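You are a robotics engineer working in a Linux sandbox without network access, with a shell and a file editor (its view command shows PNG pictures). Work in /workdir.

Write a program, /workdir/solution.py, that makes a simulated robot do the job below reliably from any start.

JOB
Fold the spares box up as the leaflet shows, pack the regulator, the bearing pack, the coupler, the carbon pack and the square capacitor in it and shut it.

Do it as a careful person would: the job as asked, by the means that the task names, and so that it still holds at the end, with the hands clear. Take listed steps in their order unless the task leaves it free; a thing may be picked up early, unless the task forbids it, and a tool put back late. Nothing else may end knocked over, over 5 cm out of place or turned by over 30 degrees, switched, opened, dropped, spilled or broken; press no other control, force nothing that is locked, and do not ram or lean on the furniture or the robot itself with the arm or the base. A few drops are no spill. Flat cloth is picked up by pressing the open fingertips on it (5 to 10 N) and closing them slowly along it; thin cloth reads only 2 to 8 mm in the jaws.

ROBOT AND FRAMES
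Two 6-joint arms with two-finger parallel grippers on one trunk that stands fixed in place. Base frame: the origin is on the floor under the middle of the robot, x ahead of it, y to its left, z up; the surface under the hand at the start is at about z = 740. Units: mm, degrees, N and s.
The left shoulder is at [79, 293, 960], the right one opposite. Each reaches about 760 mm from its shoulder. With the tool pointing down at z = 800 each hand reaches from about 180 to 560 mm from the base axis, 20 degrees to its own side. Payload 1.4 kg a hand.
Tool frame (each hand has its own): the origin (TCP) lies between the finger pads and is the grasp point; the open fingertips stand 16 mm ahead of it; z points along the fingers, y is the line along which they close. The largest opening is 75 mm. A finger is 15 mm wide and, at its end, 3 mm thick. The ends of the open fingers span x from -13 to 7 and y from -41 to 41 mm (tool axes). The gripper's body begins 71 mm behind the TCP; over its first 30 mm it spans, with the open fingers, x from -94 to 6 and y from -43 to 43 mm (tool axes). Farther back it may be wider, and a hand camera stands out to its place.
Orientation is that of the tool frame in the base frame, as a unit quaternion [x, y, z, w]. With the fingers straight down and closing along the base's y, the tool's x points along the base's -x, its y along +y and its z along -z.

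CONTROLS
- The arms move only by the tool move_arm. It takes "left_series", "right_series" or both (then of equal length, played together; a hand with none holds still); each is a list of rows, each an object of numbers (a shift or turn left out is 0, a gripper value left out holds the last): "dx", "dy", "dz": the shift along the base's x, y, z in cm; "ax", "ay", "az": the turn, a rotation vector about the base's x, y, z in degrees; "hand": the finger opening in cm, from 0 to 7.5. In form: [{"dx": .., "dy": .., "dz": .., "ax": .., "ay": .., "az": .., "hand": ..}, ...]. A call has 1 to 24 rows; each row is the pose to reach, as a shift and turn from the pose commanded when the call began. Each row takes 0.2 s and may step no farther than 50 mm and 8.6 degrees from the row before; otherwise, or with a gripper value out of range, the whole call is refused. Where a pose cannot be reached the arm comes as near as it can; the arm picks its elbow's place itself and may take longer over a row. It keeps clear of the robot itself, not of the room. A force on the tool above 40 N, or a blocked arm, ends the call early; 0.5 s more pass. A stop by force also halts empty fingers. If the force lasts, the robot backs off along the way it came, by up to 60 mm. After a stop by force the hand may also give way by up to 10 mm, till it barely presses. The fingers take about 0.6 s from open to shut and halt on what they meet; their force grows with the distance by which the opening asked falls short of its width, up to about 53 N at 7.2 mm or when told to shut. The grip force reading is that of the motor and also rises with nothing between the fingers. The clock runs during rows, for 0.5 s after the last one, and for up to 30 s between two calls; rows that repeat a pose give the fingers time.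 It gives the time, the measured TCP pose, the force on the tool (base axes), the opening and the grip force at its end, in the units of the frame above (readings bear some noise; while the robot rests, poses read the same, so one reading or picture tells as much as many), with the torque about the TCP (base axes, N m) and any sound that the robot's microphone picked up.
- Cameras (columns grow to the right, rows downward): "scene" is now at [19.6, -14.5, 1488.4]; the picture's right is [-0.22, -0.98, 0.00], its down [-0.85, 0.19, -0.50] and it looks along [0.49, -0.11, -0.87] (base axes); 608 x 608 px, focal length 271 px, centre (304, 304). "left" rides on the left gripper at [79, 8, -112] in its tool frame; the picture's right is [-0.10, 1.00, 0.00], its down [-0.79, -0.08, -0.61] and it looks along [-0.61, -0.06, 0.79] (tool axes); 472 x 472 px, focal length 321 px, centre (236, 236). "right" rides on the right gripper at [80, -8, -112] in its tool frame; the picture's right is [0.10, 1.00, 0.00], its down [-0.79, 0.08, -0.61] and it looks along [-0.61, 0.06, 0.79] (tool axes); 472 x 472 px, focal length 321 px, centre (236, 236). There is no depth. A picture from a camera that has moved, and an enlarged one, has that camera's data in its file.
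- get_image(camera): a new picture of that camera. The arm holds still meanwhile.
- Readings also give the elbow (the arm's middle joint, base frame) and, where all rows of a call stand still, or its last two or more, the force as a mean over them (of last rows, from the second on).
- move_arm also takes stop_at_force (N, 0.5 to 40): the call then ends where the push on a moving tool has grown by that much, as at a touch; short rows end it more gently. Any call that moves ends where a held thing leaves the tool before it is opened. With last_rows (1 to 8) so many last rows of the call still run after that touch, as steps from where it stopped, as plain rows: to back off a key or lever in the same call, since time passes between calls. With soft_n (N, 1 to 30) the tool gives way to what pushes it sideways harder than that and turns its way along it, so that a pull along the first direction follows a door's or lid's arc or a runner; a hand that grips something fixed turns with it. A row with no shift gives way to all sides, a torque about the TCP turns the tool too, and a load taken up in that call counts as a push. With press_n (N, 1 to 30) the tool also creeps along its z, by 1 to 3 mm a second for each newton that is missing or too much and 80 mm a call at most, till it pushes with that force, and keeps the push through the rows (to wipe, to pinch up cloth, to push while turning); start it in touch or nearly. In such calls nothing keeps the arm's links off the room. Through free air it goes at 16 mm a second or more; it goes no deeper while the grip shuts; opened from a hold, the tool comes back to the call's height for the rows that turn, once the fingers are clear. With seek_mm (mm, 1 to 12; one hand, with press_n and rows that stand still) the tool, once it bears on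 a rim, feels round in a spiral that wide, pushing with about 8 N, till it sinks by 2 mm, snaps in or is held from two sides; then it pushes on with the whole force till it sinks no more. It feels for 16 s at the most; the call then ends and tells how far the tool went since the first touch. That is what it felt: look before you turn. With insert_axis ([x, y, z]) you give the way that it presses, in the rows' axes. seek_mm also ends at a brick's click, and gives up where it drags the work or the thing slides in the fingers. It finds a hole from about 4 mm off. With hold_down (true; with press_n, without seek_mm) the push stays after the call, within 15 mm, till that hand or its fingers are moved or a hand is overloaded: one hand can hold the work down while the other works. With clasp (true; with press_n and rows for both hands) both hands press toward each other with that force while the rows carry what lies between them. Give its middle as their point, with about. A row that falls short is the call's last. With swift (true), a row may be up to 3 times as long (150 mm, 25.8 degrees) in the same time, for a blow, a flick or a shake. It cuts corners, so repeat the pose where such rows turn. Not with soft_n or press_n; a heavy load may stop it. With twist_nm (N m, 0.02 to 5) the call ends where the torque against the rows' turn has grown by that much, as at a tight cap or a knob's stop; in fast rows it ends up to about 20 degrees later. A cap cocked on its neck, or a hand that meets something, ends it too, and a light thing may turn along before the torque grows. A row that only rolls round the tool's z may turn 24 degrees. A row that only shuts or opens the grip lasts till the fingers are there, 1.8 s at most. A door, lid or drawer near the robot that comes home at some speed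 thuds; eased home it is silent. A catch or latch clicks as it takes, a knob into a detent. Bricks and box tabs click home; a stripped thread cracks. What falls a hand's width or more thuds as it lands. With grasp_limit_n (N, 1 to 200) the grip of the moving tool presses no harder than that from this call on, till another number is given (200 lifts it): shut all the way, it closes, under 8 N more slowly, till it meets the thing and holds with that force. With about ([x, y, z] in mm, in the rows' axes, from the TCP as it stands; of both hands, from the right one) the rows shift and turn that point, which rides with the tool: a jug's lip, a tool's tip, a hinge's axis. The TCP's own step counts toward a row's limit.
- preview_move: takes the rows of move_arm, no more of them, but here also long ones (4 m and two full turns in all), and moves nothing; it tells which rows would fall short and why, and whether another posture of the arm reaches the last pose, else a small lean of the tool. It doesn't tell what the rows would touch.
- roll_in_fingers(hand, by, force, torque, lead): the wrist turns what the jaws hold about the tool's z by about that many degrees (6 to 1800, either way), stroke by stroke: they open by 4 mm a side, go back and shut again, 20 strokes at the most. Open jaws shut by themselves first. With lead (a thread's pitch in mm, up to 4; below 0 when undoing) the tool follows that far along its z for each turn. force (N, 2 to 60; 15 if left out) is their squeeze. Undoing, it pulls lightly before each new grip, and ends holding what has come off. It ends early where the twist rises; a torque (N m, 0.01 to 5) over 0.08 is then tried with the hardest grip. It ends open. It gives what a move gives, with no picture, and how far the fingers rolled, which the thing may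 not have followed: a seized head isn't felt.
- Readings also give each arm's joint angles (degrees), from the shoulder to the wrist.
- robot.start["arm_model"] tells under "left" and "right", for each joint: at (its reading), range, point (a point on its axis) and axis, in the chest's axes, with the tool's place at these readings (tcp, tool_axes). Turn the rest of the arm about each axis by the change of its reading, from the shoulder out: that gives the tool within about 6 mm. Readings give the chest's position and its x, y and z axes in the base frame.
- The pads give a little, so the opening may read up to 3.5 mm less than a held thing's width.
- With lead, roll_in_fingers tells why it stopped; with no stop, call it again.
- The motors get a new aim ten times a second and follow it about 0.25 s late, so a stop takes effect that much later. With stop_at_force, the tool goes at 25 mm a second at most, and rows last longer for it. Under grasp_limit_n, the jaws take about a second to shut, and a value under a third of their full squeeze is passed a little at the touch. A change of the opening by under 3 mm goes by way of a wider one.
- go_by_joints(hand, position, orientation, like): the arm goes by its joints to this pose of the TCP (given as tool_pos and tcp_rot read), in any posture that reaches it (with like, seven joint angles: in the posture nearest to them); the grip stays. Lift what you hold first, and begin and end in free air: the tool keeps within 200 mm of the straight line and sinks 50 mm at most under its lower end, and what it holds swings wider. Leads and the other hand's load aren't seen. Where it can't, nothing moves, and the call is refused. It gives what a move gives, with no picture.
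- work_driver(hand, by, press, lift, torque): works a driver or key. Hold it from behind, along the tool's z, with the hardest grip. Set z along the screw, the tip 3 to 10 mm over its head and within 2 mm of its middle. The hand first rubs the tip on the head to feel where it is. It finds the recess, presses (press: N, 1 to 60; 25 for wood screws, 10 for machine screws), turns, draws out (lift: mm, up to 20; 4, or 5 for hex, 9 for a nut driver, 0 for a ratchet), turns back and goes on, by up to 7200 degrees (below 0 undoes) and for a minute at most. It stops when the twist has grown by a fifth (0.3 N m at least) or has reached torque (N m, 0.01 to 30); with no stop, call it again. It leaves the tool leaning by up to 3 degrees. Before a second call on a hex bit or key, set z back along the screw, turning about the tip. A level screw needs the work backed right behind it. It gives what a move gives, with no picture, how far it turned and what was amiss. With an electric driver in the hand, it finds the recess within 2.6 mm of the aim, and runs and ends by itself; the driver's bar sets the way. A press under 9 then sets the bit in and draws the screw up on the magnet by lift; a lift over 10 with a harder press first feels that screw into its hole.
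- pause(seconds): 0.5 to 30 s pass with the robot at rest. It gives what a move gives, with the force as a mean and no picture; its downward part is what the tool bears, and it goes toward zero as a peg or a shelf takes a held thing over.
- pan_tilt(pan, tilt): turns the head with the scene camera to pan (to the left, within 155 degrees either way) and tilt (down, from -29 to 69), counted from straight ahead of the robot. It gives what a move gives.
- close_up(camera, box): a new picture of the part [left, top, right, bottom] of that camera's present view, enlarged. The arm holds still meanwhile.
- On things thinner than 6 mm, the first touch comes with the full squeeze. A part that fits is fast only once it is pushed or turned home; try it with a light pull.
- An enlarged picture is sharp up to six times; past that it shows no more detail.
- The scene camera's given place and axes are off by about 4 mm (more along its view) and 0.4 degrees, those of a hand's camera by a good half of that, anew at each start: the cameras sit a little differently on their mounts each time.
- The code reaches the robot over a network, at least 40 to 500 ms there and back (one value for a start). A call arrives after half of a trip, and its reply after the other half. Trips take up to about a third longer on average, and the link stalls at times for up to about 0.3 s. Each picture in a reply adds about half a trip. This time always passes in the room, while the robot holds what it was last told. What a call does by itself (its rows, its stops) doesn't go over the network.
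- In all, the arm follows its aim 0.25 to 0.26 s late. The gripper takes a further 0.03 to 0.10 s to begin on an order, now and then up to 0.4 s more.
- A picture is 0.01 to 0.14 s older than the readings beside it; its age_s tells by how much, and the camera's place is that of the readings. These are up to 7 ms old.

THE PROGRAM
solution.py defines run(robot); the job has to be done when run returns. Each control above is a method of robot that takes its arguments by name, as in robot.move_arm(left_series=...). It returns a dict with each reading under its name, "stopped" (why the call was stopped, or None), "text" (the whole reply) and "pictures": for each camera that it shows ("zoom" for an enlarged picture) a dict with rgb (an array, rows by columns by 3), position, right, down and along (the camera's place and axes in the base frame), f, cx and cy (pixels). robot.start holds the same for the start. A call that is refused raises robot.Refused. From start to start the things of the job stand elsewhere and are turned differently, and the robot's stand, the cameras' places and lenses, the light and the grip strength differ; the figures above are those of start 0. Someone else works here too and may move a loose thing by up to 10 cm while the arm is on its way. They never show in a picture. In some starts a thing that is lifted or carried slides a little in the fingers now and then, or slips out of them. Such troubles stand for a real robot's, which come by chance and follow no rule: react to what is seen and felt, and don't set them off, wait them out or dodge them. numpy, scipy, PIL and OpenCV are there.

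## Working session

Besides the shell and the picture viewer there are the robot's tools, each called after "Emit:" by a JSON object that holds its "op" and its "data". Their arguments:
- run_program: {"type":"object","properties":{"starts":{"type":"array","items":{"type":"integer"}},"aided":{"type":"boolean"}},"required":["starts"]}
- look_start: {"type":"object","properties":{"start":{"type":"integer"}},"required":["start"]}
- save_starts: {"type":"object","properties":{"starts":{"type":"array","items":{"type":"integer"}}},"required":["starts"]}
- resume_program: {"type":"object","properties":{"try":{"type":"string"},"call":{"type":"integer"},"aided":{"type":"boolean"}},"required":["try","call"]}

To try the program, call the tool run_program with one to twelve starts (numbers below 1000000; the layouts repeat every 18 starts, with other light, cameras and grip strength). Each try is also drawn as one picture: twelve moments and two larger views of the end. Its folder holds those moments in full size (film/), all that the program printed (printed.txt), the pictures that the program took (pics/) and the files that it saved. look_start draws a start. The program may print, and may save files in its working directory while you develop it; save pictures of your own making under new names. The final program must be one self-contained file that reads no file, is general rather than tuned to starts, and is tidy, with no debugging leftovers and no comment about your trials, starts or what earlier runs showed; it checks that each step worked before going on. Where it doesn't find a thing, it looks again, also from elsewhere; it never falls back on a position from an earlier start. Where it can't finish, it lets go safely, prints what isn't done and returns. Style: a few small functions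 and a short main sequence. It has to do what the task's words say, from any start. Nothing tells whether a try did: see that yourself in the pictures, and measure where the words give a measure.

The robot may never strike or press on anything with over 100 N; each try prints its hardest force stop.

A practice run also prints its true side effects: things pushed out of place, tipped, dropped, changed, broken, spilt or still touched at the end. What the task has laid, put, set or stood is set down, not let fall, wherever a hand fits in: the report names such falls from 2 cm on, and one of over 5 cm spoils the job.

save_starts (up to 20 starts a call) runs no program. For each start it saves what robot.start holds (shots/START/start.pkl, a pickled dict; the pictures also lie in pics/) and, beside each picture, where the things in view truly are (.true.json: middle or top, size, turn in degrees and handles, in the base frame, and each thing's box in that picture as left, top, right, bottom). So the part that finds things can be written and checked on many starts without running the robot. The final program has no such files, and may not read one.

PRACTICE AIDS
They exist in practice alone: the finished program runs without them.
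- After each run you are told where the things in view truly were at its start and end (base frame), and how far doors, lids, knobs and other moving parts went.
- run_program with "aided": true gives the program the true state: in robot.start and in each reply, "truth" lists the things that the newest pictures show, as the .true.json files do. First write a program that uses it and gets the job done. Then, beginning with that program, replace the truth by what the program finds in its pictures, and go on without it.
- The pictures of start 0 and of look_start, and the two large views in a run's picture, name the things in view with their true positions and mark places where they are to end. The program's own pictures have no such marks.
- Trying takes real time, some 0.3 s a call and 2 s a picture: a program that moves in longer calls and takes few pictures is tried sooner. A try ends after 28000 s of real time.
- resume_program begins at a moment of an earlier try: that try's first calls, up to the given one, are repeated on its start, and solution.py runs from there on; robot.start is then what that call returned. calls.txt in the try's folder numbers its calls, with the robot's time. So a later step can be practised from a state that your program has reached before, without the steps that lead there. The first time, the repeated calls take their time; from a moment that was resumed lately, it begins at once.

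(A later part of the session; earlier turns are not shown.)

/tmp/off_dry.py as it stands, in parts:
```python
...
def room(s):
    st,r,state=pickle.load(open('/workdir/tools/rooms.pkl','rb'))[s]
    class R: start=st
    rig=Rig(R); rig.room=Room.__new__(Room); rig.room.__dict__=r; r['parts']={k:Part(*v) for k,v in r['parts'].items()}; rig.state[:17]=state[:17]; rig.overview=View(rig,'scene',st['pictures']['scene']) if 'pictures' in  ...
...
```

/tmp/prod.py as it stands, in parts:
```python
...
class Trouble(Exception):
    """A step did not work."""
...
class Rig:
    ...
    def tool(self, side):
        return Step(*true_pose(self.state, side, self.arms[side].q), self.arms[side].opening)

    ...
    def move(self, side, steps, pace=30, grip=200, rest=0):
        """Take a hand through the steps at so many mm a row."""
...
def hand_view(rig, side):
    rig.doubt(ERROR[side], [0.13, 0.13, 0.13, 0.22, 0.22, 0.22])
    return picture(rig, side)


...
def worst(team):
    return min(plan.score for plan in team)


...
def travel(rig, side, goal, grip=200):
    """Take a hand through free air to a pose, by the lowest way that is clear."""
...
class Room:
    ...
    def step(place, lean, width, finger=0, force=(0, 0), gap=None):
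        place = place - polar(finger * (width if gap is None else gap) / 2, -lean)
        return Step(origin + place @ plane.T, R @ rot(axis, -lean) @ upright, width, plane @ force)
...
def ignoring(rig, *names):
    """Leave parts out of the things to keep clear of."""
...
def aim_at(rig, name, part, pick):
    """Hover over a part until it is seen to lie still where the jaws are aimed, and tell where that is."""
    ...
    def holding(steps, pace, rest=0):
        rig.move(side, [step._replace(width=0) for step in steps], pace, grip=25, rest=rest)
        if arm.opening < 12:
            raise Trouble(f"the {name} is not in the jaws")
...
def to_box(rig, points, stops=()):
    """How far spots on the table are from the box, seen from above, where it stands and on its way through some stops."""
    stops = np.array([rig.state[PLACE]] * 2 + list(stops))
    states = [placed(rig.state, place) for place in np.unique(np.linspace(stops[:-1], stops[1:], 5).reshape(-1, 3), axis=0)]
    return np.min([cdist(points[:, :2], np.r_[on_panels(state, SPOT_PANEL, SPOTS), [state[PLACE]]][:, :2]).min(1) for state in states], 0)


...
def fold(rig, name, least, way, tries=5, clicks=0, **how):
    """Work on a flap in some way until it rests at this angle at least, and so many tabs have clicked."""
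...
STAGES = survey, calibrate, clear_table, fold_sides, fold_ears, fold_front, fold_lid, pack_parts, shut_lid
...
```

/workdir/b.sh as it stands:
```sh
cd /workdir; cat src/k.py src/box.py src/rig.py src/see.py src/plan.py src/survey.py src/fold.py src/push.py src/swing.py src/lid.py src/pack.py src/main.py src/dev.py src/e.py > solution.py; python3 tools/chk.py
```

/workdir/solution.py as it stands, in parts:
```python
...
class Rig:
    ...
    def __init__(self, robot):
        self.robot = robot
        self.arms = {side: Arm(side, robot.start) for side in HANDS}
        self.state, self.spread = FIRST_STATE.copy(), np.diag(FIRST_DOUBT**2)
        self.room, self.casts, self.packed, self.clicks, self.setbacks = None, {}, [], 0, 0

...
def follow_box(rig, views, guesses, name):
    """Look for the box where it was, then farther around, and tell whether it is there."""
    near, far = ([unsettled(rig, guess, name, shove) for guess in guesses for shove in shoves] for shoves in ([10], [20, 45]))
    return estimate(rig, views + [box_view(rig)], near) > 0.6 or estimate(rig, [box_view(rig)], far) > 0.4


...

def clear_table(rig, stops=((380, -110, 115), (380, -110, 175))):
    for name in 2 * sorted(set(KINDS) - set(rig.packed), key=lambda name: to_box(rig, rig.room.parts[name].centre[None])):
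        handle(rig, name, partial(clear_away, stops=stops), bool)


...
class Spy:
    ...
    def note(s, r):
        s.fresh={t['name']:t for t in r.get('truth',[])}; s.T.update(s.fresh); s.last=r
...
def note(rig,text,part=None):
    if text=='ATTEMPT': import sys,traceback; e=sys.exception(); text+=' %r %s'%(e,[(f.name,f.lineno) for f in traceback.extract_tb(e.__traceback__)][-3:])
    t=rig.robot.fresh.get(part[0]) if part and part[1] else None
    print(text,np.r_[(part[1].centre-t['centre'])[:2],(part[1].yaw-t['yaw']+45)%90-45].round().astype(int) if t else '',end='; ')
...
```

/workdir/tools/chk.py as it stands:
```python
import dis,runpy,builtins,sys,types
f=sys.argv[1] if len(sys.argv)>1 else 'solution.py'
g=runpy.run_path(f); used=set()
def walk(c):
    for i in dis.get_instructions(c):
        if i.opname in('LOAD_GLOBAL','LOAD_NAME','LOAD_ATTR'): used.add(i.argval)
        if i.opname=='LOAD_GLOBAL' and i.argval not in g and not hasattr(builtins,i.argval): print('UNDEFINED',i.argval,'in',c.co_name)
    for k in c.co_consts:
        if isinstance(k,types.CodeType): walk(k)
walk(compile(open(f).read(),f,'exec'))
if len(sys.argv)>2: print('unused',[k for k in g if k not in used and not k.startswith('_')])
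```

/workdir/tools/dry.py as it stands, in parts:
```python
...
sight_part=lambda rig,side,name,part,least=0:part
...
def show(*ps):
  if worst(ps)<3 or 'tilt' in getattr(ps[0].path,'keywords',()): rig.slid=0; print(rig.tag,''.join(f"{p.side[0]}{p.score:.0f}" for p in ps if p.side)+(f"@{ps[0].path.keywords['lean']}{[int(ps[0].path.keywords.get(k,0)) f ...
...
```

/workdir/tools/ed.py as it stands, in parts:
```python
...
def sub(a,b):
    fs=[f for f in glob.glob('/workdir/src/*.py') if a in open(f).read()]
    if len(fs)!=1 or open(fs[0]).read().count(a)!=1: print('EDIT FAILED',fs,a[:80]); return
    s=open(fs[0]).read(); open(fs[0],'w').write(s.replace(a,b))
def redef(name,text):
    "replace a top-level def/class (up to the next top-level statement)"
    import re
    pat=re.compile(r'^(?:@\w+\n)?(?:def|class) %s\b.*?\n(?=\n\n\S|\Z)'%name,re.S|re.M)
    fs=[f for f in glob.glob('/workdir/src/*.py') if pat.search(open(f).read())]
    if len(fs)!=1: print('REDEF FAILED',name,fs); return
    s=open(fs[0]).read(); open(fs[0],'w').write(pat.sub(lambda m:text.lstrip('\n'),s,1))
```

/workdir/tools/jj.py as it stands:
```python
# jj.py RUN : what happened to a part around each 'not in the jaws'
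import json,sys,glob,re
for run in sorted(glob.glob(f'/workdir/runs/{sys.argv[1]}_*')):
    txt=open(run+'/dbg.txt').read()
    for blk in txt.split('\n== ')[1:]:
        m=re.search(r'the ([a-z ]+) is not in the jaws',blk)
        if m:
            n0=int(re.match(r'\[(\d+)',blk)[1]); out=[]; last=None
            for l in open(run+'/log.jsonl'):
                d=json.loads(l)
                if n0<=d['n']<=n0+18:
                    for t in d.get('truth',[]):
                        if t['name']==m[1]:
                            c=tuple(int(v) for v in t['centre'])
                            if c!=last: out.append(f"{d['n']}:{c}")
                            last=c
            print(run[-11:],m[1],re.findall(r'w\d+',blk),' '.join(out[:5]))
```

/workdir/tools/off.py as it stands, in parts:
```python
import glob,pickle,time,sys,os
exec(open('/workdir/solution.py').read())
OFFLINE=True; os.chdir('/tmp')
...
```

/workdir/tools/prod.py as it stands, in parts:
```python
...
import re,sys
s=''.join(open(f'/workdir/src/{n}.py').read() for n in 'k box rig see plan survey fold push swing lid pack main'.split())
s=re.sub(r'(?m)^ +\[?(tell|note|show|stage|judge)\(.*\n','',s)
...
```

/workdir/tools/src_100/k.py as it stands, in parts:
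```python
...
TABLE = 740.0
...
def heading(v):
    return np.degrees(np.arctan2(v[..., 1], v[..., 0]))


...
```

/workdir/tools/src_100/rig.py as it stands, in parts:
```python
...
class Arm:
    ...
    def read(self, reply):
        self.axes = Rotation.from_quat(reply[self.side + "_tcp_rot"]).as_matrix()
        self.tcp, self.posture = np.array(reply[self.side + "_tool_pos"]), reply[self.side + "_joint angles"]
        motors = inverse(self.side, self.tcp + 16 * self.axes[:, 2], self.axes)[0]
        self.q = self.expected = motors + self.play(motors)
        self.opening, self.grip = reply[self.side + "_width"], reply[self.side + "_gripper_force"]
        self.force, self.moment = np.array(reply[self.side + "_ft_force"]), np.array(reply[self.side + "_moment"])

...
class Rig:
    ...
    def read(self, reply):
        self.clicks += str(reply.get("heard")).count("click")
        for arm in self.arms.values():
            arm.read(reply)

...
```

```bash
cd /workdir && python3 tools/jj.py 100 | cut -c1-200; grep -o "the [a-z]* arm was stopped.\{0,130\}" runs/100_start67/dbg.txt; python3 - <<'E'
import json,glob,re
for r in sorted(glob.glob('/workdir/runs/100_start*')):
    txt=open(r+'/dbg.txt').read(); S=[(int(a),b) for a,b in re.findall(r'== \[(\d+)\] (\w+)',txt)]; G=[(int(a),b) for a,b in re.findall(r'\[(\d+)\] (guide|home|soft)',txt)]; last=None; img=0
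    for l in open(r+'/log.jsonl'):
        d=json.loads(l)
        if d['call']=='get_image': img=d['n']
        if 'force on' in (d.get('stopped') or ''):
            s='left' if 'left' in d['stopped'] else 'right'; print(r[-2:],d['n'],'+%d'%(d['n']-img),d['stopped'][:18],[g for g in G if g[0]>=d['n']][:1],last[s+'_tool_pos'][2],d[s+'_tool_pos'][2],d[s+'_ft_force'])
        if 'left_tool_pos' in d: last=d
E
```

```text
100_start56 square capacitor ['w0'] 1027:(658, -102, 757) 1036:(627, -158, 757)
100_start64 square capacitor ['w0'] 1068:(448, 164, 757) 1076:(445, 112, 757)
100_start67 regulator ['w7'] 941:(509, 126, 756) 950:(455, 51, 756)
100_start70 coupler ['w4'] 987:(647, -115, 750) 996:(588, -84, 750)
100_start79 square capacitor ['w0'] 70:(338, 58, 757) 77:(405, 10, 757)
100_start81 coupler ['w0'] 979:(555, 156, 750) 988:(467, 125, 750)
100_start84 coupler ['w0'] 975:(615, -80, 750) 984:(693, -108, 750)
100_start86 square capacitor ['w0'] 52:(539, -152, 757) 59:(612, -137, 757)
the right arm was stopped: stopped in row 1 (right hand): the force on the tool passed its limit at 40 N (the readings are from after the stop); the comman
56 633 +45 stopped in row 7 ( [(635, 'soft')] 775.5 763.9 [-0.4, 0.8, 1.6]
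64 659 +41 stopped in row 6 ( [(661, 'soft')] 774.1 761.5 [0.3, 1.0, 1.6]
67 579 +42 stopped in row 1 ( [(612, 'guide')] 803.7 807.1 [-1.3, -0.7, 2.5]
70 543 +55 stopped in row 2 ( [(1132, 'home')] 760.7 758.6 [-0.6, -0.2, 3.2]
72 564 +45 stopped in row 6 ( [(566, 'soft')] 769.0 759.4 [0.2, 0.3, 1.5]
73 558 +62 stopped in row 2 ( [(586, 'guide')] 767.2 757.5 [-0.5, 0.4, 2.6]
73 604 +32 stopped in row 2 ( [(1060, 'home')] 765.9 757.3 [-0.4, 0.2, 2.8]
79 276 +12 stopped in row 2 ( [(598, 'guide')] 766.5 769.0 [-0.3, -0.5, 2.7]
80 570 +55 stopped in row 2 ( [(1058, 'home')] 760.4 760.7 [-3.2, 2.3, 2.5]
```

```bash
cd /workdir && python3 - <<'E'
exec(open('tools/ed.py').read())
redef('carry','''def holding(rig, side, name, steps, pace, rest=0):
    """Take a hand through some steps with its jaws shut on a part."""
    rig.move(side, [step._replace(width=0) for step in steps], pace, grip=25, rest=rest)
    note(rig, f"w{rig.arms[side].opening:.0f}")
    if rig.arms[side].opening < 12:
        raise Trouble(f"the {name} is not in the jaws")


def set_down(rig, side, name, path):
    """Take a held part down a path until it stands, let go, and tell the pose in which that was done."""
    travel(rig, side, path(rig.state)[0][0]._replace(width=0), grip=25)
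    if to_box(rig, rig.tool(side).tip[None]) < 55:
        follow_box(rig, [hand_view(rig, side)], [rig.state], None)
    high, low, down = path(rig.state)[0]
    holding(rig, side, name, [low, down, down._replace(force=-2 * Z)], 10)
    rig.move(side, [step._replace(width=rig.arms[side].opening + 12) for step in [down] * 4 + [low, high]], 12)
    return down


def carry(rig, name, pick, place):
    """Take a part up and set it down elsewhere, or where it was if the arm is stopped on the way."""
    side, arm = pick.side, rig.arms[pick.side]
    show(pick, place)
    if worst((pick, place)) < -15:
        raise Trouble(f"the {name} is out of reach")
    with ignoring(rig, name) as part:
        source = partial(pick.path, part=aim_at(rig, name, part, pick))
        high, low, taken = source(rig.state)[0]
        rig.move(side, [low, taken], 12)
        holding(rig, side, name, [taken], 12, rest=12)
        try:
            holding(rig, side, name, [low, high], 20)
            down = set_down(rig, side, name, place.path)
        except Trouble:
            if arm.width == 0 and arm.opening > 12 and rig.tool(side).tip[2] > TABLE + 30:
                set_down(rig, side, name, source)
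            raise
    goal = place.path.keywords["goals"][int(place.path.keywords["goal"])]
    rig.room.parts[name] = part._replace(centre=goal + part.size[2] / 2 * Z, yaw=part.yaw + heading(down.axes @ taken.axes[0]))
    with suppress(Trouble):
        rig.room.parts[name] = sight_part(rig, side, name, rig.room.parts[name], least=0.45)
''')
sub('''def clear_table(rig, stops=((380, -110, 115), (380, -110, 175))):
''','''# Places and turns of the box at which both hands reach it well.
WORK_AREA = (380, -110, 115), (380, -110, 175)


def clear_table(rig, stops=WORK_AREA):
''')
sub('self.room, self.casts, self.packed, self.clicks, self.setbacks = None, {}, [], 0, 0','''self.room = self.overview = None
        self.casts, self.packed, self.clicks, self.setbacks = {}, [], 0, 0''')
H=dict(box='The box',rig='Driving the soft arms',see='Seeing the box',plan='Planning and travelling',survey='Finding the table, the blank and the parts',fold='Folding flaps between the fingers',push='Holding the box down and folding the ears',swing='Sliding the box and rolling its front wall over',lid='Shutting the lid',pack='Moving the parts',main='The job')
for n,h in H.items():
    s=open(f'src/{n}.py').read(); open(f'src/{n}.py','w').write(f'\n\n# ---- {h} ----\n\n'+s.lstrip('\n'))
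s=open('src/k.py').read()
s='''"""Fold the spares box, pack the five parts in it and shut it.

A model of the blank and of the arms' errors is fitted to the pictures before and after every fold. Each move is planned on
that model, and the box is slid to where the hands have room for it. The main sequence is STAGES, at the end of the file.
"""
'''+s.replace('\nHANDS = ','\n# ---- The arms ----\n\nHANDS = ',1); open('src/k.py','w').write(s)
E
sh b.sh; cp solution.py tools/dev_101.py; (OMP_NUM_THREADS=1 timeout 170 python3 tools/dry.py 1 | cut -c1-400); python3 tools/prod.py; python3 tools/chk.py solution.py u; grep -n "truth\|open(\|pickle\|tell(\|note(\|print(\|start [0-9]" solution.py | cut -c1-140; wc solution.py; awk 'length>140' solution.py | wc -l; tail -32 solution.py
```

```text
Bash has exited with returncode 1 and with the message: 'Shell command timed out.'.
```

```bash

```

```text
(no output)
```

```bash
cd /workdir; ps aux --sort=-%cpu | head -4 | cut -c1-160; grep -c "^# ---- " src/*.py | tr '\n' ' '; grep -n "^def set_down\|^WORK_AREA" src/*.py; ls -l --time-style=full-iso solution.py tools/dev_101.py; head -22 solution.py
```

```text
USER       PID %CPU %MEM    VSZ   RSS TTY      STAT START   TIME COMMAND
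root         1  0.5  0.3  67288 12816 ?        S<Ll 01:40   6:22 /process_api --firecracker-init --addr 0.0.0.0:2024 --max-ws-buffer-size 32768 --block-local-co
root        43  0.0  0.0      0     0 ?        SN   01:40   0:15 [khugepaged]
src/box.py:1 src/dev.py:1 src/e.py:0 src/fold.py:1 src/k.py:1 src/lid.py:1 src/main.py:1 src/pack.py:1 src/plan.py:1 src/push.py:1 src/rig.py:1 src/see.py:1 src/survey.py:1 src/swing.py:1 src/main.py:42:WORK_AREA = (380, -110, 115), (380, -110, 175)
src/pack.py:98:def set_down(rig, side, name, path):
-rw-r--r-- 1 agent agent 100534 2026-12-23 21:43:23.590314954 +0000 solution.py
-rw-r--r-- 1 agent agent 107932 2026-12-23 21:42:37.809548868 +0000 tools/dev_101.py
"""Fold the spares box, pack the five parts in it and shut it.

A model of the blank and of the arms' errors is fitted to the pictures before and after every fold. Each move is planned on
that model, and the box is slid to where the hands have room for it. The main sequence is STAGES, at the end of the file.
"""
import re
from collections import namedtuple
from contextlib import contextmanager, suppress
from functools import partial
from itertools import product

import cv2
import numpy as np
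from scipy.sparse.csgraph import dijkstra
from scipy.spatial.distance import cdist
from scipy.spatial.transform import Rotation

# ---- The arms ----

HANDS = ("left", "right")
X, Y, Z = np.eye(3)
CROSS = np.cross(np.eye(3)[:, None], np.eye(3))
```

```bash
cd /workdir; timeout 20 python3 tools/chk.py solution.py u </dev/null; echo rc $?; grep -n "truth\|open(\|pickle\|tell(\|note(\|print(" solution.py | cut -c1-140; wc solution.py; tail -28 solution.py; ls runs | tail -2
```

```text
unused ['run']
rc 0
1954:            print(f"{name}: {trouble}")
1972:            print(trouble)
2051:            print(trouble)
2066:    print(f"Not done: {undone}." if left else "The box is folded, packed and shut.")
  2066  13316 100534 solution.py
def shut_lid(rig):
    review(rig)
    fold(rig, "lid", 85, shut, tries=3)


def attempt(rig, work):
    """Do one stage of the job, letting go and looking anew after any mishap, and tell whether it got done."""
    for _ in range(3):
        try:
            work(rig)
            return True
        except Exception as trouble:
            print(trouble)
            with suppress(Exception):
                withdraw(rig)
                review(rig)
    return False


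STAGES = survey, calibrate, clear_table, fold_sides, fold_ears, fold_front, fold_lid, pack_parts, shut_lid


def run(robot):
    rig, left = Rig(robot), list(STAGES)
    while left and attempt(rig, left[0]):
        left.pop(0)
    undone = ", ".join(work.__name__.replace("_", " ") for work in left)
    print(f"Not done: {undone}." if left else "The box is folded, packed and shut.")
100_start84
100_start86
```

```bash
cd /workdir && sed -i "s#exec(open('/workdir/solution.py').read())#exec(''.join(open(f'/workdir/src/{n}.py').read() for n in 'k box rig see plan survey fold push swing lid pack main dev e'.split()))#" tools/off.py && OMP_NUM_THREADS=1 timeout 100 python3 tools/dry.py 1 </dev/null | cut -c1-400
```

```text
## 1 >215>235>175>165>135>165>155>145pack:r l2l1@-15 pack:c l-1l12@36 >155cpu 41 sim 1222
```

Emit:
{"op": "run_program", "data": {"starts": [100,101,102,103,104,105,106,107,108,109,110,111], "aided": false}}

```text
start 100: the program ran to its end; ended at 2504 s after 1172 calls; force stops 0; side effects: none; picture: runs/101_start100/film.png
truly, at the start (base frame, mm): spares box middle [331.0, -257.0, 741.0], turned 150.0 degrees; regulator middle [460.0, 14.0, 756.0], turned -110.0 degrees; spares box inside top [330.0, -259.0, 743.0], turned 150.0 degrees; bearing pack middle [515.0, 163.0, 749.0], turned 37.0 degrees; coupler middle [527.0, 77.0, 750.0], turned -37.0 degrees; carbon pack middle [543.0, -181.0, 750.0], turned 49.0 degrees; square capacitor middle [296.0, -30.0, 757.0], turned -84.0 degrees; spares box front wall middle [385.0, -166.0, 741.0], turned to -0.0 degrees (shut 90.0, open 0.0); spares box right side middle [231.0, -199.0, 741.0], turned to 0.0 degrees (shut 90.0, open 0.0); spares box wall top middle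 [398.0, -142.0, 741.0], turned to -0.0 degrees (shut 90.0, open 0.0); spares box right front ear middle [286.0, -106.0, 741.0], turned to -0.0 degrees (shut 90.0, open 0.0); spares box inner wall middle [412.0, -119.0, 741.0], turned to 0.0 degrees (shut 90.0, open 0.0); spares box back wall middle [278.0, -349.0, 741.0], turned to -0.0 degrees (shut 90.0, open 0.0); spares box left side middle [431.0, -316.0, 741.0], turned to 0.0 degrees (shut 90.0, open 0.0); spares box left front ear middle [485.0, -223.0, 741.0], turned to -0.0 degrees (shut 90.0, open 0.0); spares box right back ear middle [178.0, -290.0, 741.0], turned to 0.0 degrees (shut 90.0, open 0.0)
truly, at the end (base frame, mm): spares box middle [399.0, -35.0, 741.0], turned 166.0 degrees; carbon pack middle [365.0, 6.0, 753.0], turned 75.0 degrees; yellow pole coil middle [66.0, -580.0, 755.0], turned -140.0 degrees; red pole coil middle [128.0, -643.0, 755.0], turned -144.0 degrees; spares box wall top middle [419.0, 41.0, 790.0], turned to 82.6 degrees (shut 90.0, open 0.0); yellow pole coil middle [190.0, -705.0, 755.0], turned -135.0 degrees
truly, parts that move: spares box front wall turns from 90 (shut) to 0 (open) degrees: -0 at the start, -0.1 to 90.9 on the way, 89.5 at the end; spares box right side turns from 90 (shut) to 0 (open) degrees: 0 at the start, 0 to 137.5 on the way, 90.7 at the end; spares box wall top turns from 90 (shut) to 0 (open) degrees: -0 at the start, -0.1 to 110.5 on the way, 82.6 at the end; spares box right front ear turns from 90 (shut) to 0 (open) degrees: -0 at the start, -6.2 to 155 on the way, 89.6 at the end; spares box inner wall turns from 90 (shut) to 0 (open) degrees: 0 at the start, 0 to 107.7 on the way, 96.5 at the end; spares box back wall turns from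 90 (shut) to 0 (open) degrees: -0 at the start, -1.7 to 90.5 on the way, 87.4 at the end; spares box left side turns from 90 (shut) to 0 (open) degrees: 0 at the start, 0 to 142.2 on the way, 89.7 at the end; spares box left front ear turns from 90 (shut) to 0 (open) degrees: -0 at the start, -12.8 to 154 on the way, 89.6 at the end
the bearing pack is not in the jaws
The box is folded, packed and shut.

start 101: the program ran to its end; ended at 2126 s after 1032 calls; force stops 2, the hardest at 40 N; side effects: none; picture: runs/101_start101/film.png
truly, at the start (base frame, mm): spares box middle [426.0, -128.0, 741.0], turned 157.0 degrees; regulator middle [594.0, -36.0, 758.0], turned -60.0 degrees; spares box inside top [426.0, -130.0, 743.0], turned 157.0 degrees; bearing pack middle [527.0, 163.0, 749.0], turned 126.0 degrees; coupler middle [687.0, 18.0, 750.0], turned -49.0 degrees; carbon pack middle [639.0, -129.0, 750.0], turned 124.0 degrees; square capacitor middle [619.0, 102.0, 757.0], turned -25.0 degrees; spares box back wall middle [385.0, -226.0, 741.0], turned to -0.0 degrees (shut 90.0, open 0.0); spares box right back ear middle [279.0, -180.0, 741.0], turned to 0.0 degrees (shut 90.0, open 0.0); spares box lid middle [346.0, -318.0, 741.0], turned to 0.0 degrees (shut 90.0, open 0.0); spares box right lid wing middle [248.0, -280.0, 741.0], turned to 0.0 degrees (shut 90.0, open 0.0); spares box right side middle [320.0, -83.0, 741.0], turned to -0.0 degrees (shut 90.0, open 0.0); spares box left back ear middle [492.0, -270.0, 741.0], turned to 0.0 degrees (shut 90.0, open 0.0); spares box left lid wing middle [442.0, -362.0, 741.0], turned to 0.0 degrees (shut 90.0, open 0.0); spares box lid flap middle [309.0, -407.0, 741.0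], turned to 0.0 degrees (shut 90.0, open 0.0); spares box left side middle [533.0, -173.0, 741.0], turned to -0.0 degrees (shut 90.0, open 0.0)
truly, at the end (base frame, mm): spares box middle [453.0, -50.0, 741.0], turned 157.0 degrees; carbon pack middle [424.0, -3.0, 753.0], turned 155.0 degrees; yellow pole coil middle [137.0, -580.0, 755.0], turned -140.0 degrees; red pole coil middle [199.0, -643.0, 755.0], turned -144.0 degrees; blue pole coil middle [81.0, -635.0, 755.0], turned -129.0 degrees; red pole coil middle [144.0, -698.0, 755.0], turned -127.0 degrees; yellow pole coil middle [261.0, -705.0, 755.0], turned -135.0 degrees
truly, parts that move: spares box back wall turns from 90 (shut) to 0 (open) degrees: -0 at the start, -1.7 to 90.5 on the way, 89 at the end; spares box right back ear turns from 90 (shut) to 0 (open) degrees: 0 at the start, -7.8 to 150.7 on the way, 89.5 at the end; spares box lid turns from 90 (shut) to 0 (open) degrees: 0 at the start, -5.8 to 93.4 on the way, 93.4 at the end; spares box right lid wing turns from 90 (shut) to 0 (open) degrees: 0 at the start, 0 to 164.9 on the way, 98.6 at the end; spares box right side turns from 90 (shut) to 0 (open) degrees: -0 at the start, -0 to 138.3 on the way, 89.5 at the end; spares box left back ear turns from 90 (shut) to 0 (open) degrees: 0 at the start, -20.3 to 153.1 on the way, 89.5 at the end; spares box left lid wing turns from 90 (shut) to 0 (open) degrees: 0 at the start, 0 to 153.6 on the way, 91.2 at the end; spares box lid flap turns from 90 (shut) to 0 (open) degrees: 0 at the start, 0 to 123.8 on the way, 86.6 at the end
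The box is folded, packed and shut.

start 102: the program ran to its end; ended at 2296 s after 1062 calls; force stops 1, the hardest at 40 N; side effects: none; picture: runs/101_start102/film.png
truly, at the start (base frame, mm): spares box middle [421.0, -156.0, 741.0], turned 153.0 degrees; regulator middle [669.0, -109.0, 756.0], turned -48.0 degrees; spares box inside top [420.0, -157.0, 743.0], turned 153.0 degrees; bearing pack middle [592.0, 174.0, 749.0], turned 11.0 degrees; coupler middle [712.0, -67.0, 750.0], turned 134.0 degrees; carbon pack middle [556.0, 54.0, 750.0], turned 9.0 degrees; square capacitor middle [629.0, 18.0, 757.0], turned -178.0 degrees; spares box right front ear middle [367.0, -8.0, 741.0], turned to -0.0 degrees (shut 90.0, open 0.0); spares box right back ear middle [270.0, -197.0, 741.0], turned to 0.0 degrees (shut 90.0, open 0.0); spares box right side middle [318.0, -103.0, 741.0], turned to 0.0 degrees (shut 90.0, open 0.0); spares box back wall middle [373.0, -250.0, 741.0], turned to -0.0 degrees (shut 90.0, open 0.0); spares box inner wall middle [494.0, -13.0, 741.0], turned to 0.0 degrees (shut 90.0, open 0.0); spares box wall top middle [482.0, -37.0, 741.0], turned to -0.0 degrees (shut 90.0, open 0.0); spares box front wall middle [469.0, -62.0, 741.0], turned to -0.0 degrees (shut 90.0, open 0.0); spares box right lid wing middle [232.0, -294.0, 741.0], turned to 0.0 degrees (shut 90.0, open 0.0); spares box lid middle [327.0, -339.0, 741.0], turned to 0.0 degrees (shut 90.0, open 0.0)
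truly, at the end (base frame, mm): spares box middle [462.0, -57.0, 741.0], turned 157.0 degrees; carbon pack middle [435.0, -2.0, 753.0], turned -25.0 degrees; yellow pole coil middle [207.0, -580.0, 755.0], turned -140.0 degrees; blue pole coil middle [152.0, -635.0, 755.0], turned -129.0 degrees; red pole coil middle [270.0, -643.0, 755.0], turned -144.0 degrees; red pole coil middle [214.0, -698.0, 755.0], turned -127.0 degrees
truly, parts that move: spares box right front ear turns from 90 (shut) to 0 (open) degrees: -0 at the start, -10.9 to 156.3 on the way, 89.6 at the end; spares box right back ear turns from 90 (shut) to 0 (open) degrees: 0 at the start, -10.9 to 162.1 on the way, 89.4 at the end; spares box right side turns from 90 (shut) to 0 (open) degrees: 0 at the start, 0 to 139.8 on the way, 90.4 at the end; spares box back wall turns from 90 (shut) to 0 (open) degrees: -0 at the start, -1.7 to 90.5 on the way, 87.5 at the end; spares box inner wall turns from 90 (shut) to 0 (open) degrees: 0 at the start, 0 to 109.8 on the way, 97.3 at the end; spares box wall top turns from 90 (shut) to 0 (open) degrees: -0 at the start, -0.1 to 110 on the way, 81.7 at the end; spares box front wall turns from 90 (shut) to 0 (open) degrees: -0 at the start, -0 to 91.2 on the way, 89.5 at the end; spares box right lid wing turns from 90 (shut) to 0 (open) degrees: 0 at the start, 0 to 164.3 on the way, 98.3 at the end
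The box is folded, packed and shut.

start 103: the program ran to its end; ended at 2437 s after 1073 calls; force stops 2, the hardest at 40 N; side effects: none; picture: runs/101_start103/film.png
truly, at the start (base frame, mm): spares box middle [360.0, -249.0, 741.0], turned 106.0 degrees; regulator middle [484.0, 112.0, 756.0], turned -60.0 degrees; spares box inside top [359.0, -250.0, 743.0], turned 106.0 degrees; bearing pack middle [667.0, -133.0, 749.0], turned -138.0 degrees; coupler middle [689.0, -18.0, 750.0], turned -136.0 degrees; carbon pack middle [454.0, 15.0, 750.0], turned -94.0 degrees; square capacitor middle [616.0, -204.0, 757.0], turned 68.0 degrees; spares box right side middle [329.0, -138.0, 741.0], turned to 0.0 degrees (shut 90.0, open 0.0); spares box back wall middle [259.0, -278.0, 741.0], turned to -0.0 degrees (shut 90.0, open 0.0); spares box right back ear middle [228.0, -167.0, 741.0], turned to 0.0 degrees (shut 90.0, open 0.0); spares box front wall middle [462.0, -221.0, 741.0], turned to -0.0 degrees (shut 90.0, open 0.0); spares box right front ear middle [433.0, -109.0, 741.0], turned to -0.0 degrees (shut 90.0, open 0.0); spares box wall top middle [489.0, -213.0, 741.0], turned to -0.0 degrees (shut 90.0, open 0.0); spares box left side middle [392.0, -361.0, 741.0], turned to 0.0 degrees (shut 90.0, open 0.0); spares box inner wall middle [515.0, -206.0, 741.0], turned to 0.0 degrees (shut 90.0, open 0.0); spares box left back ear middle [290.0, -389.0, 741.0], turned to 0.0 degrees (shut 90.0, open 0.0)
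truly, at the end (base frame, mm): spares box middle [341.0, -122.0, 741.0], turned -158.0 degrees; spares box inside top [342.0, -123.0, 743.0], turned -158.0 degrees; yellow pole coil middle [101.0, -616.0, 755.0], turned -140.0 degrees; red pole coil middle [164.0, -678.0, 755.0], turned -144.0 degrees
truly, parts that move: spares box right side turns from 90 (shut) to 0 (open) degrees: 0 at the start, 0 to 148 on the way, 90.4 at the end; spares box back wall turns from 90 (shut) to 0 (open) degrees: -0 at the start, -1.4 to 90.5 on the way, 89.2 at the end; spares box right back ear turns from 90 (shut) to 0 (open) degrees: 0 at the start, -27.8 to 165.2 on the way, 89.6 at the end; spares box front wall turns from 90 (shut) to 0 (open) degrees: -0 at the start, -0.1 to 90.5 on the way, 89.5 at the end; spares box right front ear turns from 90 (shut) to 0 (open) degrees: -0 at the start, -27.8 to 154.7 on the way, 89.6 at the end; spares box wall top turns from 90 (shut) to 0 (open) degrees: -0 at the start, -0.1 to 103.9 on the way, 80.8 at the end; spares box left side turns from 90 (shut) to 0 (open) degrees: 0 at the start, 0 to 137.6 on the way, 89.5 at the end; spares box inner wall turns from 90 (shut) to 0 (open) degrees: 0 at the start, -0.1 to 110.8 on the way, 98.3 at the end
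the bearing pack is not in the jaws
the bearing pack is not in the jaws
The box is folded, packed and shut.

start 104: the program ran to its end; ended at 2638 s after 1240 calls; force stops 0; side effects: none; picture: runs/101_start104/film.png
truly, at the start (base frame, mm): spares box middle [300.0, -248.0, 741.0], turned 145.0 degrees; regulator middle [441.0, 86.0, 756.0], turned 101.0 degrees; spares box inside top [299.0, -250.0, 743.0], turned 145.0 degrees; bearing pack middle [506.0, 18.0, 749.0], turned -5.0 degrees; coupler middle [531.0, 113.0, 750.0], turned -92.0 degrees; carbon pack middle [675.0, -10.0, 750.0], turned 106.0 degrees; square capacitor middle [539.0, -152.0, 757.0], turned 40.0 degrees; spares box front wall middle [361.0, -162.0, 741.0], turned to -0.0 degrees (shut 90.0, open 0.0); spares box left side middle [394.0, -315.0, 741.0], turned to 0.0 degrees (shut 90.0, open 0.0); spares box wall top middle [377.0, -139.0, 741.0], turned to -0.0 degrees (shut 90.0, open 0.0); spares box back wall middle [239.0, -334.0, 741.0], turned to -0.0 degrees (shut 90.0, open 0.0); spares box right side middle [205.0, -181.0, 741.0], turned to 0.0 degrees (shut 90.0, open 0.0); spares box right front ear middle [268.0, -94.0, 741.0], turned to -0.0 degrees (shut 90.0, open 0.0); spares box left front ear middle [456.0, -227.0, 741.0], turned to -0.0 degrees (shut 90.0, open 0.0); spares box inner wall middle [392.0, -117.0, 741.0], turned to 0.0 degrees (shut 90.0, open 0.0); spares box left back ear middle [333.0, -401.0, 741.0], turned to 0.0 degrees (shut 90.0, open 0.0)
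truly, at the end (base frame, mm): spares box middle [386.0, -200.0, 741.0], turned -5.0 degrees; coupler middle [384.0, -197.0, 753.0], turned 96.0 degrees; carbon pack middle [427.0, -240.0, 753.0], turned 175.0 degrees; square capacitor middle [437.0, -165.0, 760.0], turned 85.0 degrees; spares box wall top middle [380.0, -279.0, 790.0], turned to 84.5 degrees (shut 90.0, open 0.0); spares box left front ear middle [318.0, -273.0, 766.0], turned to 89.6 degrees (shut 90.0, open 0.0); yellow pole coil middle [101.0, -616.0, 755.0], turned -140.0 degrees; spares box front wall middle [380.0, -282.0, 766.0], turned to 89.4 degrees (shut 90.0, open 0.0); spares box inner wall middle [380.0, -275.0, 767.0], turned to 94.6 degrees (shut 90.0, open 0.0); spares box lid flap middle [381.0, -271.0, 763.0], turned to 87.4 degrees (shut 90.0, open 0.0); red pole coil middle [164.0, -678.0, 755.0], turned -144.0 degrees; spares box left side middle [295.0, -193.0, 766.0], turned to 89.5 degrees (shut 90.0, open 0.0); spares box left lid wing middle [301.0, -190.0, 768.0], turned to 92.6 degrees (shut 90.0, open 0.0); spares box right front ear middle [442.0, -283.0, 766.0], turned to 89.6 degrees (shut 90.0, open 0.0); spares box lid middle [387.0, -195.0, 786.0], turned to 92.8 degrees (shut 90.0, open 0.0)
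truly, parts that move: spares box front wall turns from 90 (shut) to 0 (open) degrees: -0 at the start, -0.1 to 91.1 on the way, 89.4 at the end; spares box left side turns from 90 (shut) to 0 (open) degrees: 0 at the start, 0 to 138.5 on the way, 89.5 at the end; spares box wall top turns from 90 (shut) to 0 (open) degrees: -0 at the start, -0.1 to 108.4 on the way, 84.5 at the end; spares box back wall turns from 90 (shut) to 0 (open) degrees: -0 at the start, -1.9 to 90.5 on the way, 89.7 at the end; spares box right side turns from 90 (shut) to 0 (open) degrees: 0 at the start, 0 to 141.3 on the way, 89.5 at the end; spares box right front ear turns from 90 (shut) to 0 (open) degrees: -0 at the start, -14.2 to 153.4 on the way, 89.6 at the end; spares box left front ear turns from 90 (shut) to 0 (open) degrees: -0 at the start, -5.8 to 156.2 on the way, 89.6 at the end; spares box inner wall turns from 90 (shut) to 0 (open) degrees: 0 at the start, 0 to 110.4 on the way, 94.6 at the end
the bearing pack is not in the jaws
right lid wing: the left arm was stopped: stopped in row 5 (left hand): the arm was blocked (hand on something outside); the commanded pose is now the measured one
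The box is folded, packed and shut.

start 105: the program ran to its end; ended at 2409 s after 1170 calls; force stops 0; side effects: none; picture: runs/101_start105/film.png
truly, at the start (base frame, mm): spares box middle [415.0, -277.0, 741.0], turned 136.0 degrees; regulator middle [663.0, 3.0, 756.0], turned -107.0 degrees; spares box inside top [414.0, -279.0, 743.0], turned 136.0 degrees; bearing pack middle [489.0, -28.0, 749.0], turned -41.0 degrees; coupler middle [594.0, -128.0, 750.0], turned -36.0 degrees; carbon pack middle [523.0, 70.0, 750.0], turned 176.0 degrees; square capacitor middle [723.0, -107.0, 757.0], turned -56.0 degrees; spares box right back ear middle [259.0, -274.0, 741.0], turned to 0.0 degrees (shut 90.0, open 0.0); spares box right side middle [331.0, -198.0, 741.0], turned to 0.0 degrees (shut 90.0, open 0.0); spares box back wall middle [342.0, -354.0, 741.0], turned to -0.0 degrees (shut 90.0, open 0.0); spares box right lid wing middle [194.0, -357.0, 741.0], turned to 0.0 degrees (shut 90.0, open 0.0); spares box right front ear middle [405.0, -120.0, 741.0], turned to -0.0 degrees (shut 90.0, open 0.0); spares box lid middle [273.0, -427.0, 741.0], turned to 0.0 degrees (shut 90.0, open 0.0); spares box front wall middle [488.0, -201.0, 741.0], turned to -0.0 degrees (shut 90.0, open 0.0); spares box wall top middle [507.0, -181.0, 741.0], turned to -0.0 degrees (shut 90.0, open 0.0); spares box left back ear middle [426.0, -433.0, 741.0], turned to 0.0 degrees (shut 90.0, open 0.0)
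truly, at the end (base frame, mm): spares box middle [451.0, -18.0, 741.0], turned 167.0 degrees; carbon pack middle [413.0, 28.0, 753.0], turned 78.0 degrees; yellow pole coil middle [137.0, -580.0, 755.0], turned -140.0 degrees; red pole coil middle [199.0, -643.0, 755.0], turned -144.0 degrees; blue pole coil middle [81.0, -635.0, 755.0], turned -129.0 degrees; red pole coil middle [144.0, -698.0, 755.0], turned -127.0 degrees; yellow pole coil middle [261.0, -705.0, 755.0], turned -135.0 degrees; spares box wall top middle [468.0, 59.0, 790.0], turned to 83.0 degrees (shut 90.0, open 0.0)
truly, parts that move: spares box right back ear turns from 90 (shut) to 0 (open) degrees: 0 at the start, -12 to 162.9 on the way, 89.5 at the end; spares box right side turns from 90 (shut) to 0 (open) degrees: 0 at the start, 0 to 140.3 on the way, 90.4 at the end; spares box back wall turns from 90 (shut) to 0 (open) degrees: -0 at the start, -1.6 to 90.5 on the way, 87.6 at the end; spares box right lid wing turns from 90 (shut) to 0 (open) degrees: 0 at the start, 0 to 163.6 on the way, 97.5 at the end; spares box right front ear turns from 90 (shut) to 0 (open) degrees: -0 at the start, -12 to 168.7 on the way, 89.6 at the end; spares box lid turns from 90 (shut) to 0 (open) degrees: 0 at the start, -2.7 to 94.9 on the way, 94.9 at the end; spares box front wall turns from 90 (shut) to 0 (open) degrees: -0 at the start, -0.1 to 90.9 on the way, 89.4 at the end; spares box wall top turns from 90 (shut) to 0 (open) degrees: -0 at the start, -0.2 to 103.7 on the way, 83 at the end
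the regulator has moved
The box is folded, packed and shut.

start 106: the program ran to its end; ended at 2288 s after 1102 calls; force stops 0; side effects: none; picture: runs/101_start106/film.png
truly, at the start (base frame, mm): spares box middle [369.0, -113.0, 741.0], turned 104.0 degrees; regulator middle [482.0, 88.0, 756.0], turned 113.0 degrees; spares box inside top [367.0, -113.0, 743.0], turned 104.0 degrees; bearing pack middle [609.0, 59.0, 749.0], turned 83.0 degrees; coupler middle [647.0, -115.0, 750.0], turned 22.0 degrees; carbon pack middle [581.0, 200.0, 750.0], turned 9.0 degrees; square capacitor middle [693.0, 4.0, 757.0], turned 114.0 degrees; spares box back wall middle [266.0, -139.0, 741.0], turned to -0.0 degrees (shut 90.0, open 0.0); spares box left back ear middle [295.0, -251.0, 741.0], turned to 0.0 degrees (shut 90.0, open 0.0); spares box left side middle [397.0, -225.0, 741.0], turned to 0.0 degrees (shut 90.0, open 0.0); spares box lid middle [169.0, -163.0, 741.0], turned to 0.0 degrees (shut 90.0, open 0.0); spares box right back ear middle [238.0, -27.0, 741.0], turned to 0.0 degrees (shut 90.0, open 0.0); spares box left lid wing middle [191.0, -266.0, 741.0], turned to 0.0 degrees (shut 90.0, open 0.0); spares box right side middle [340.0, -1.0, 741.0], turned to 0.0 degrees (shut 90.0, open 0.0); spares box right lid wing middle [140.0, -62.0, 741.0], turned to 0.0 degrees (shut 90.0, open 0.0); spares box front wall middle [471.0, -87.0, 741.0], turned to -0.0 degrees (shut 90.0, open 0.0)
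truly, at the end (base frame, mm): spares box middle [382.0, -122.0, 741.0], turned 15.0 degrees; regulator middle [327.0, -90.0, 759.0], turned 106.0 degrees; spares box inside top [381.0, -121.0, 743.0], turned 15.0 degrees; bearing pack middle [345.0, -161.0, 752.0], turned 15.0 degrees; coupler middle [379.0, -123.0, 753.0], turned 17.0 degrees; carbon pack middle [434.0, -142.0, 753.0], turned -75.0 degrees; square capacitor middle [416.0, -65.0, 760.0], turned 105.0 degrees; yellow pole coil middle [172.0, -545.0, 755.0], turned -140.0 degrees; red pole coil middle [234.0, -607.0, 755.0], turned -144.0 degrees; blue pole coil middle [117.0, -600.0, 755.0], turned -129.0 degrees; yellow pole coil middle [296.0, -669.0, 755.0], turned -135.0 degrees; spares box left front ear middle [342.0, -214.0, 766.0], turned to 89.6 degrees (shut 90.0, open 0.0)
truly, parts that move: spares box back wall turns from 90 (shut) to 0 (open) degrees: -0 at the start, -1.9 to 90.5 on the way, 87.5 at the end; spares box left back ear turns from 90 (shut) to 0 (open) degrees: 0 at the start, -10.6 to 158.3 on the way, 89.4 at the end; spares box left side turns from 90 (shut) to 0 (open) degrees: 0 at the start, 0 to 139.6 on the way, 89.8 at the end; spares box lid turns from 90 (shut) to 0 (open) degrees: 0 at the start, -2.6 to 94.3 on the way, 94.3 at the end; spares box right back ear turns from 90 (shut) to 0 (open) degrees: 0 at the start, -8.6 to 154.5 on the way, 89.4 at the end; spares box left lid wing turns from 90 (shut) to 0 (open) degrees: 0 at the start, 0 to 150 on the way, 89 at the end; spares box right side turns from 90 (shut) to 0 (open) degrees: 0 at the start, 0 to 140.1 on the way, 90 at the end; spares box right lid wing turns from 90 (shut) to 0 (open) degrees: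 0 at the start, 0 to 153.4 on the way, 91.2 at the end
right front ear: the right arm was stopped: stopped in row 3 (right hand): the arm was blocked (hand on something outside); the commanded pose is now the measured one
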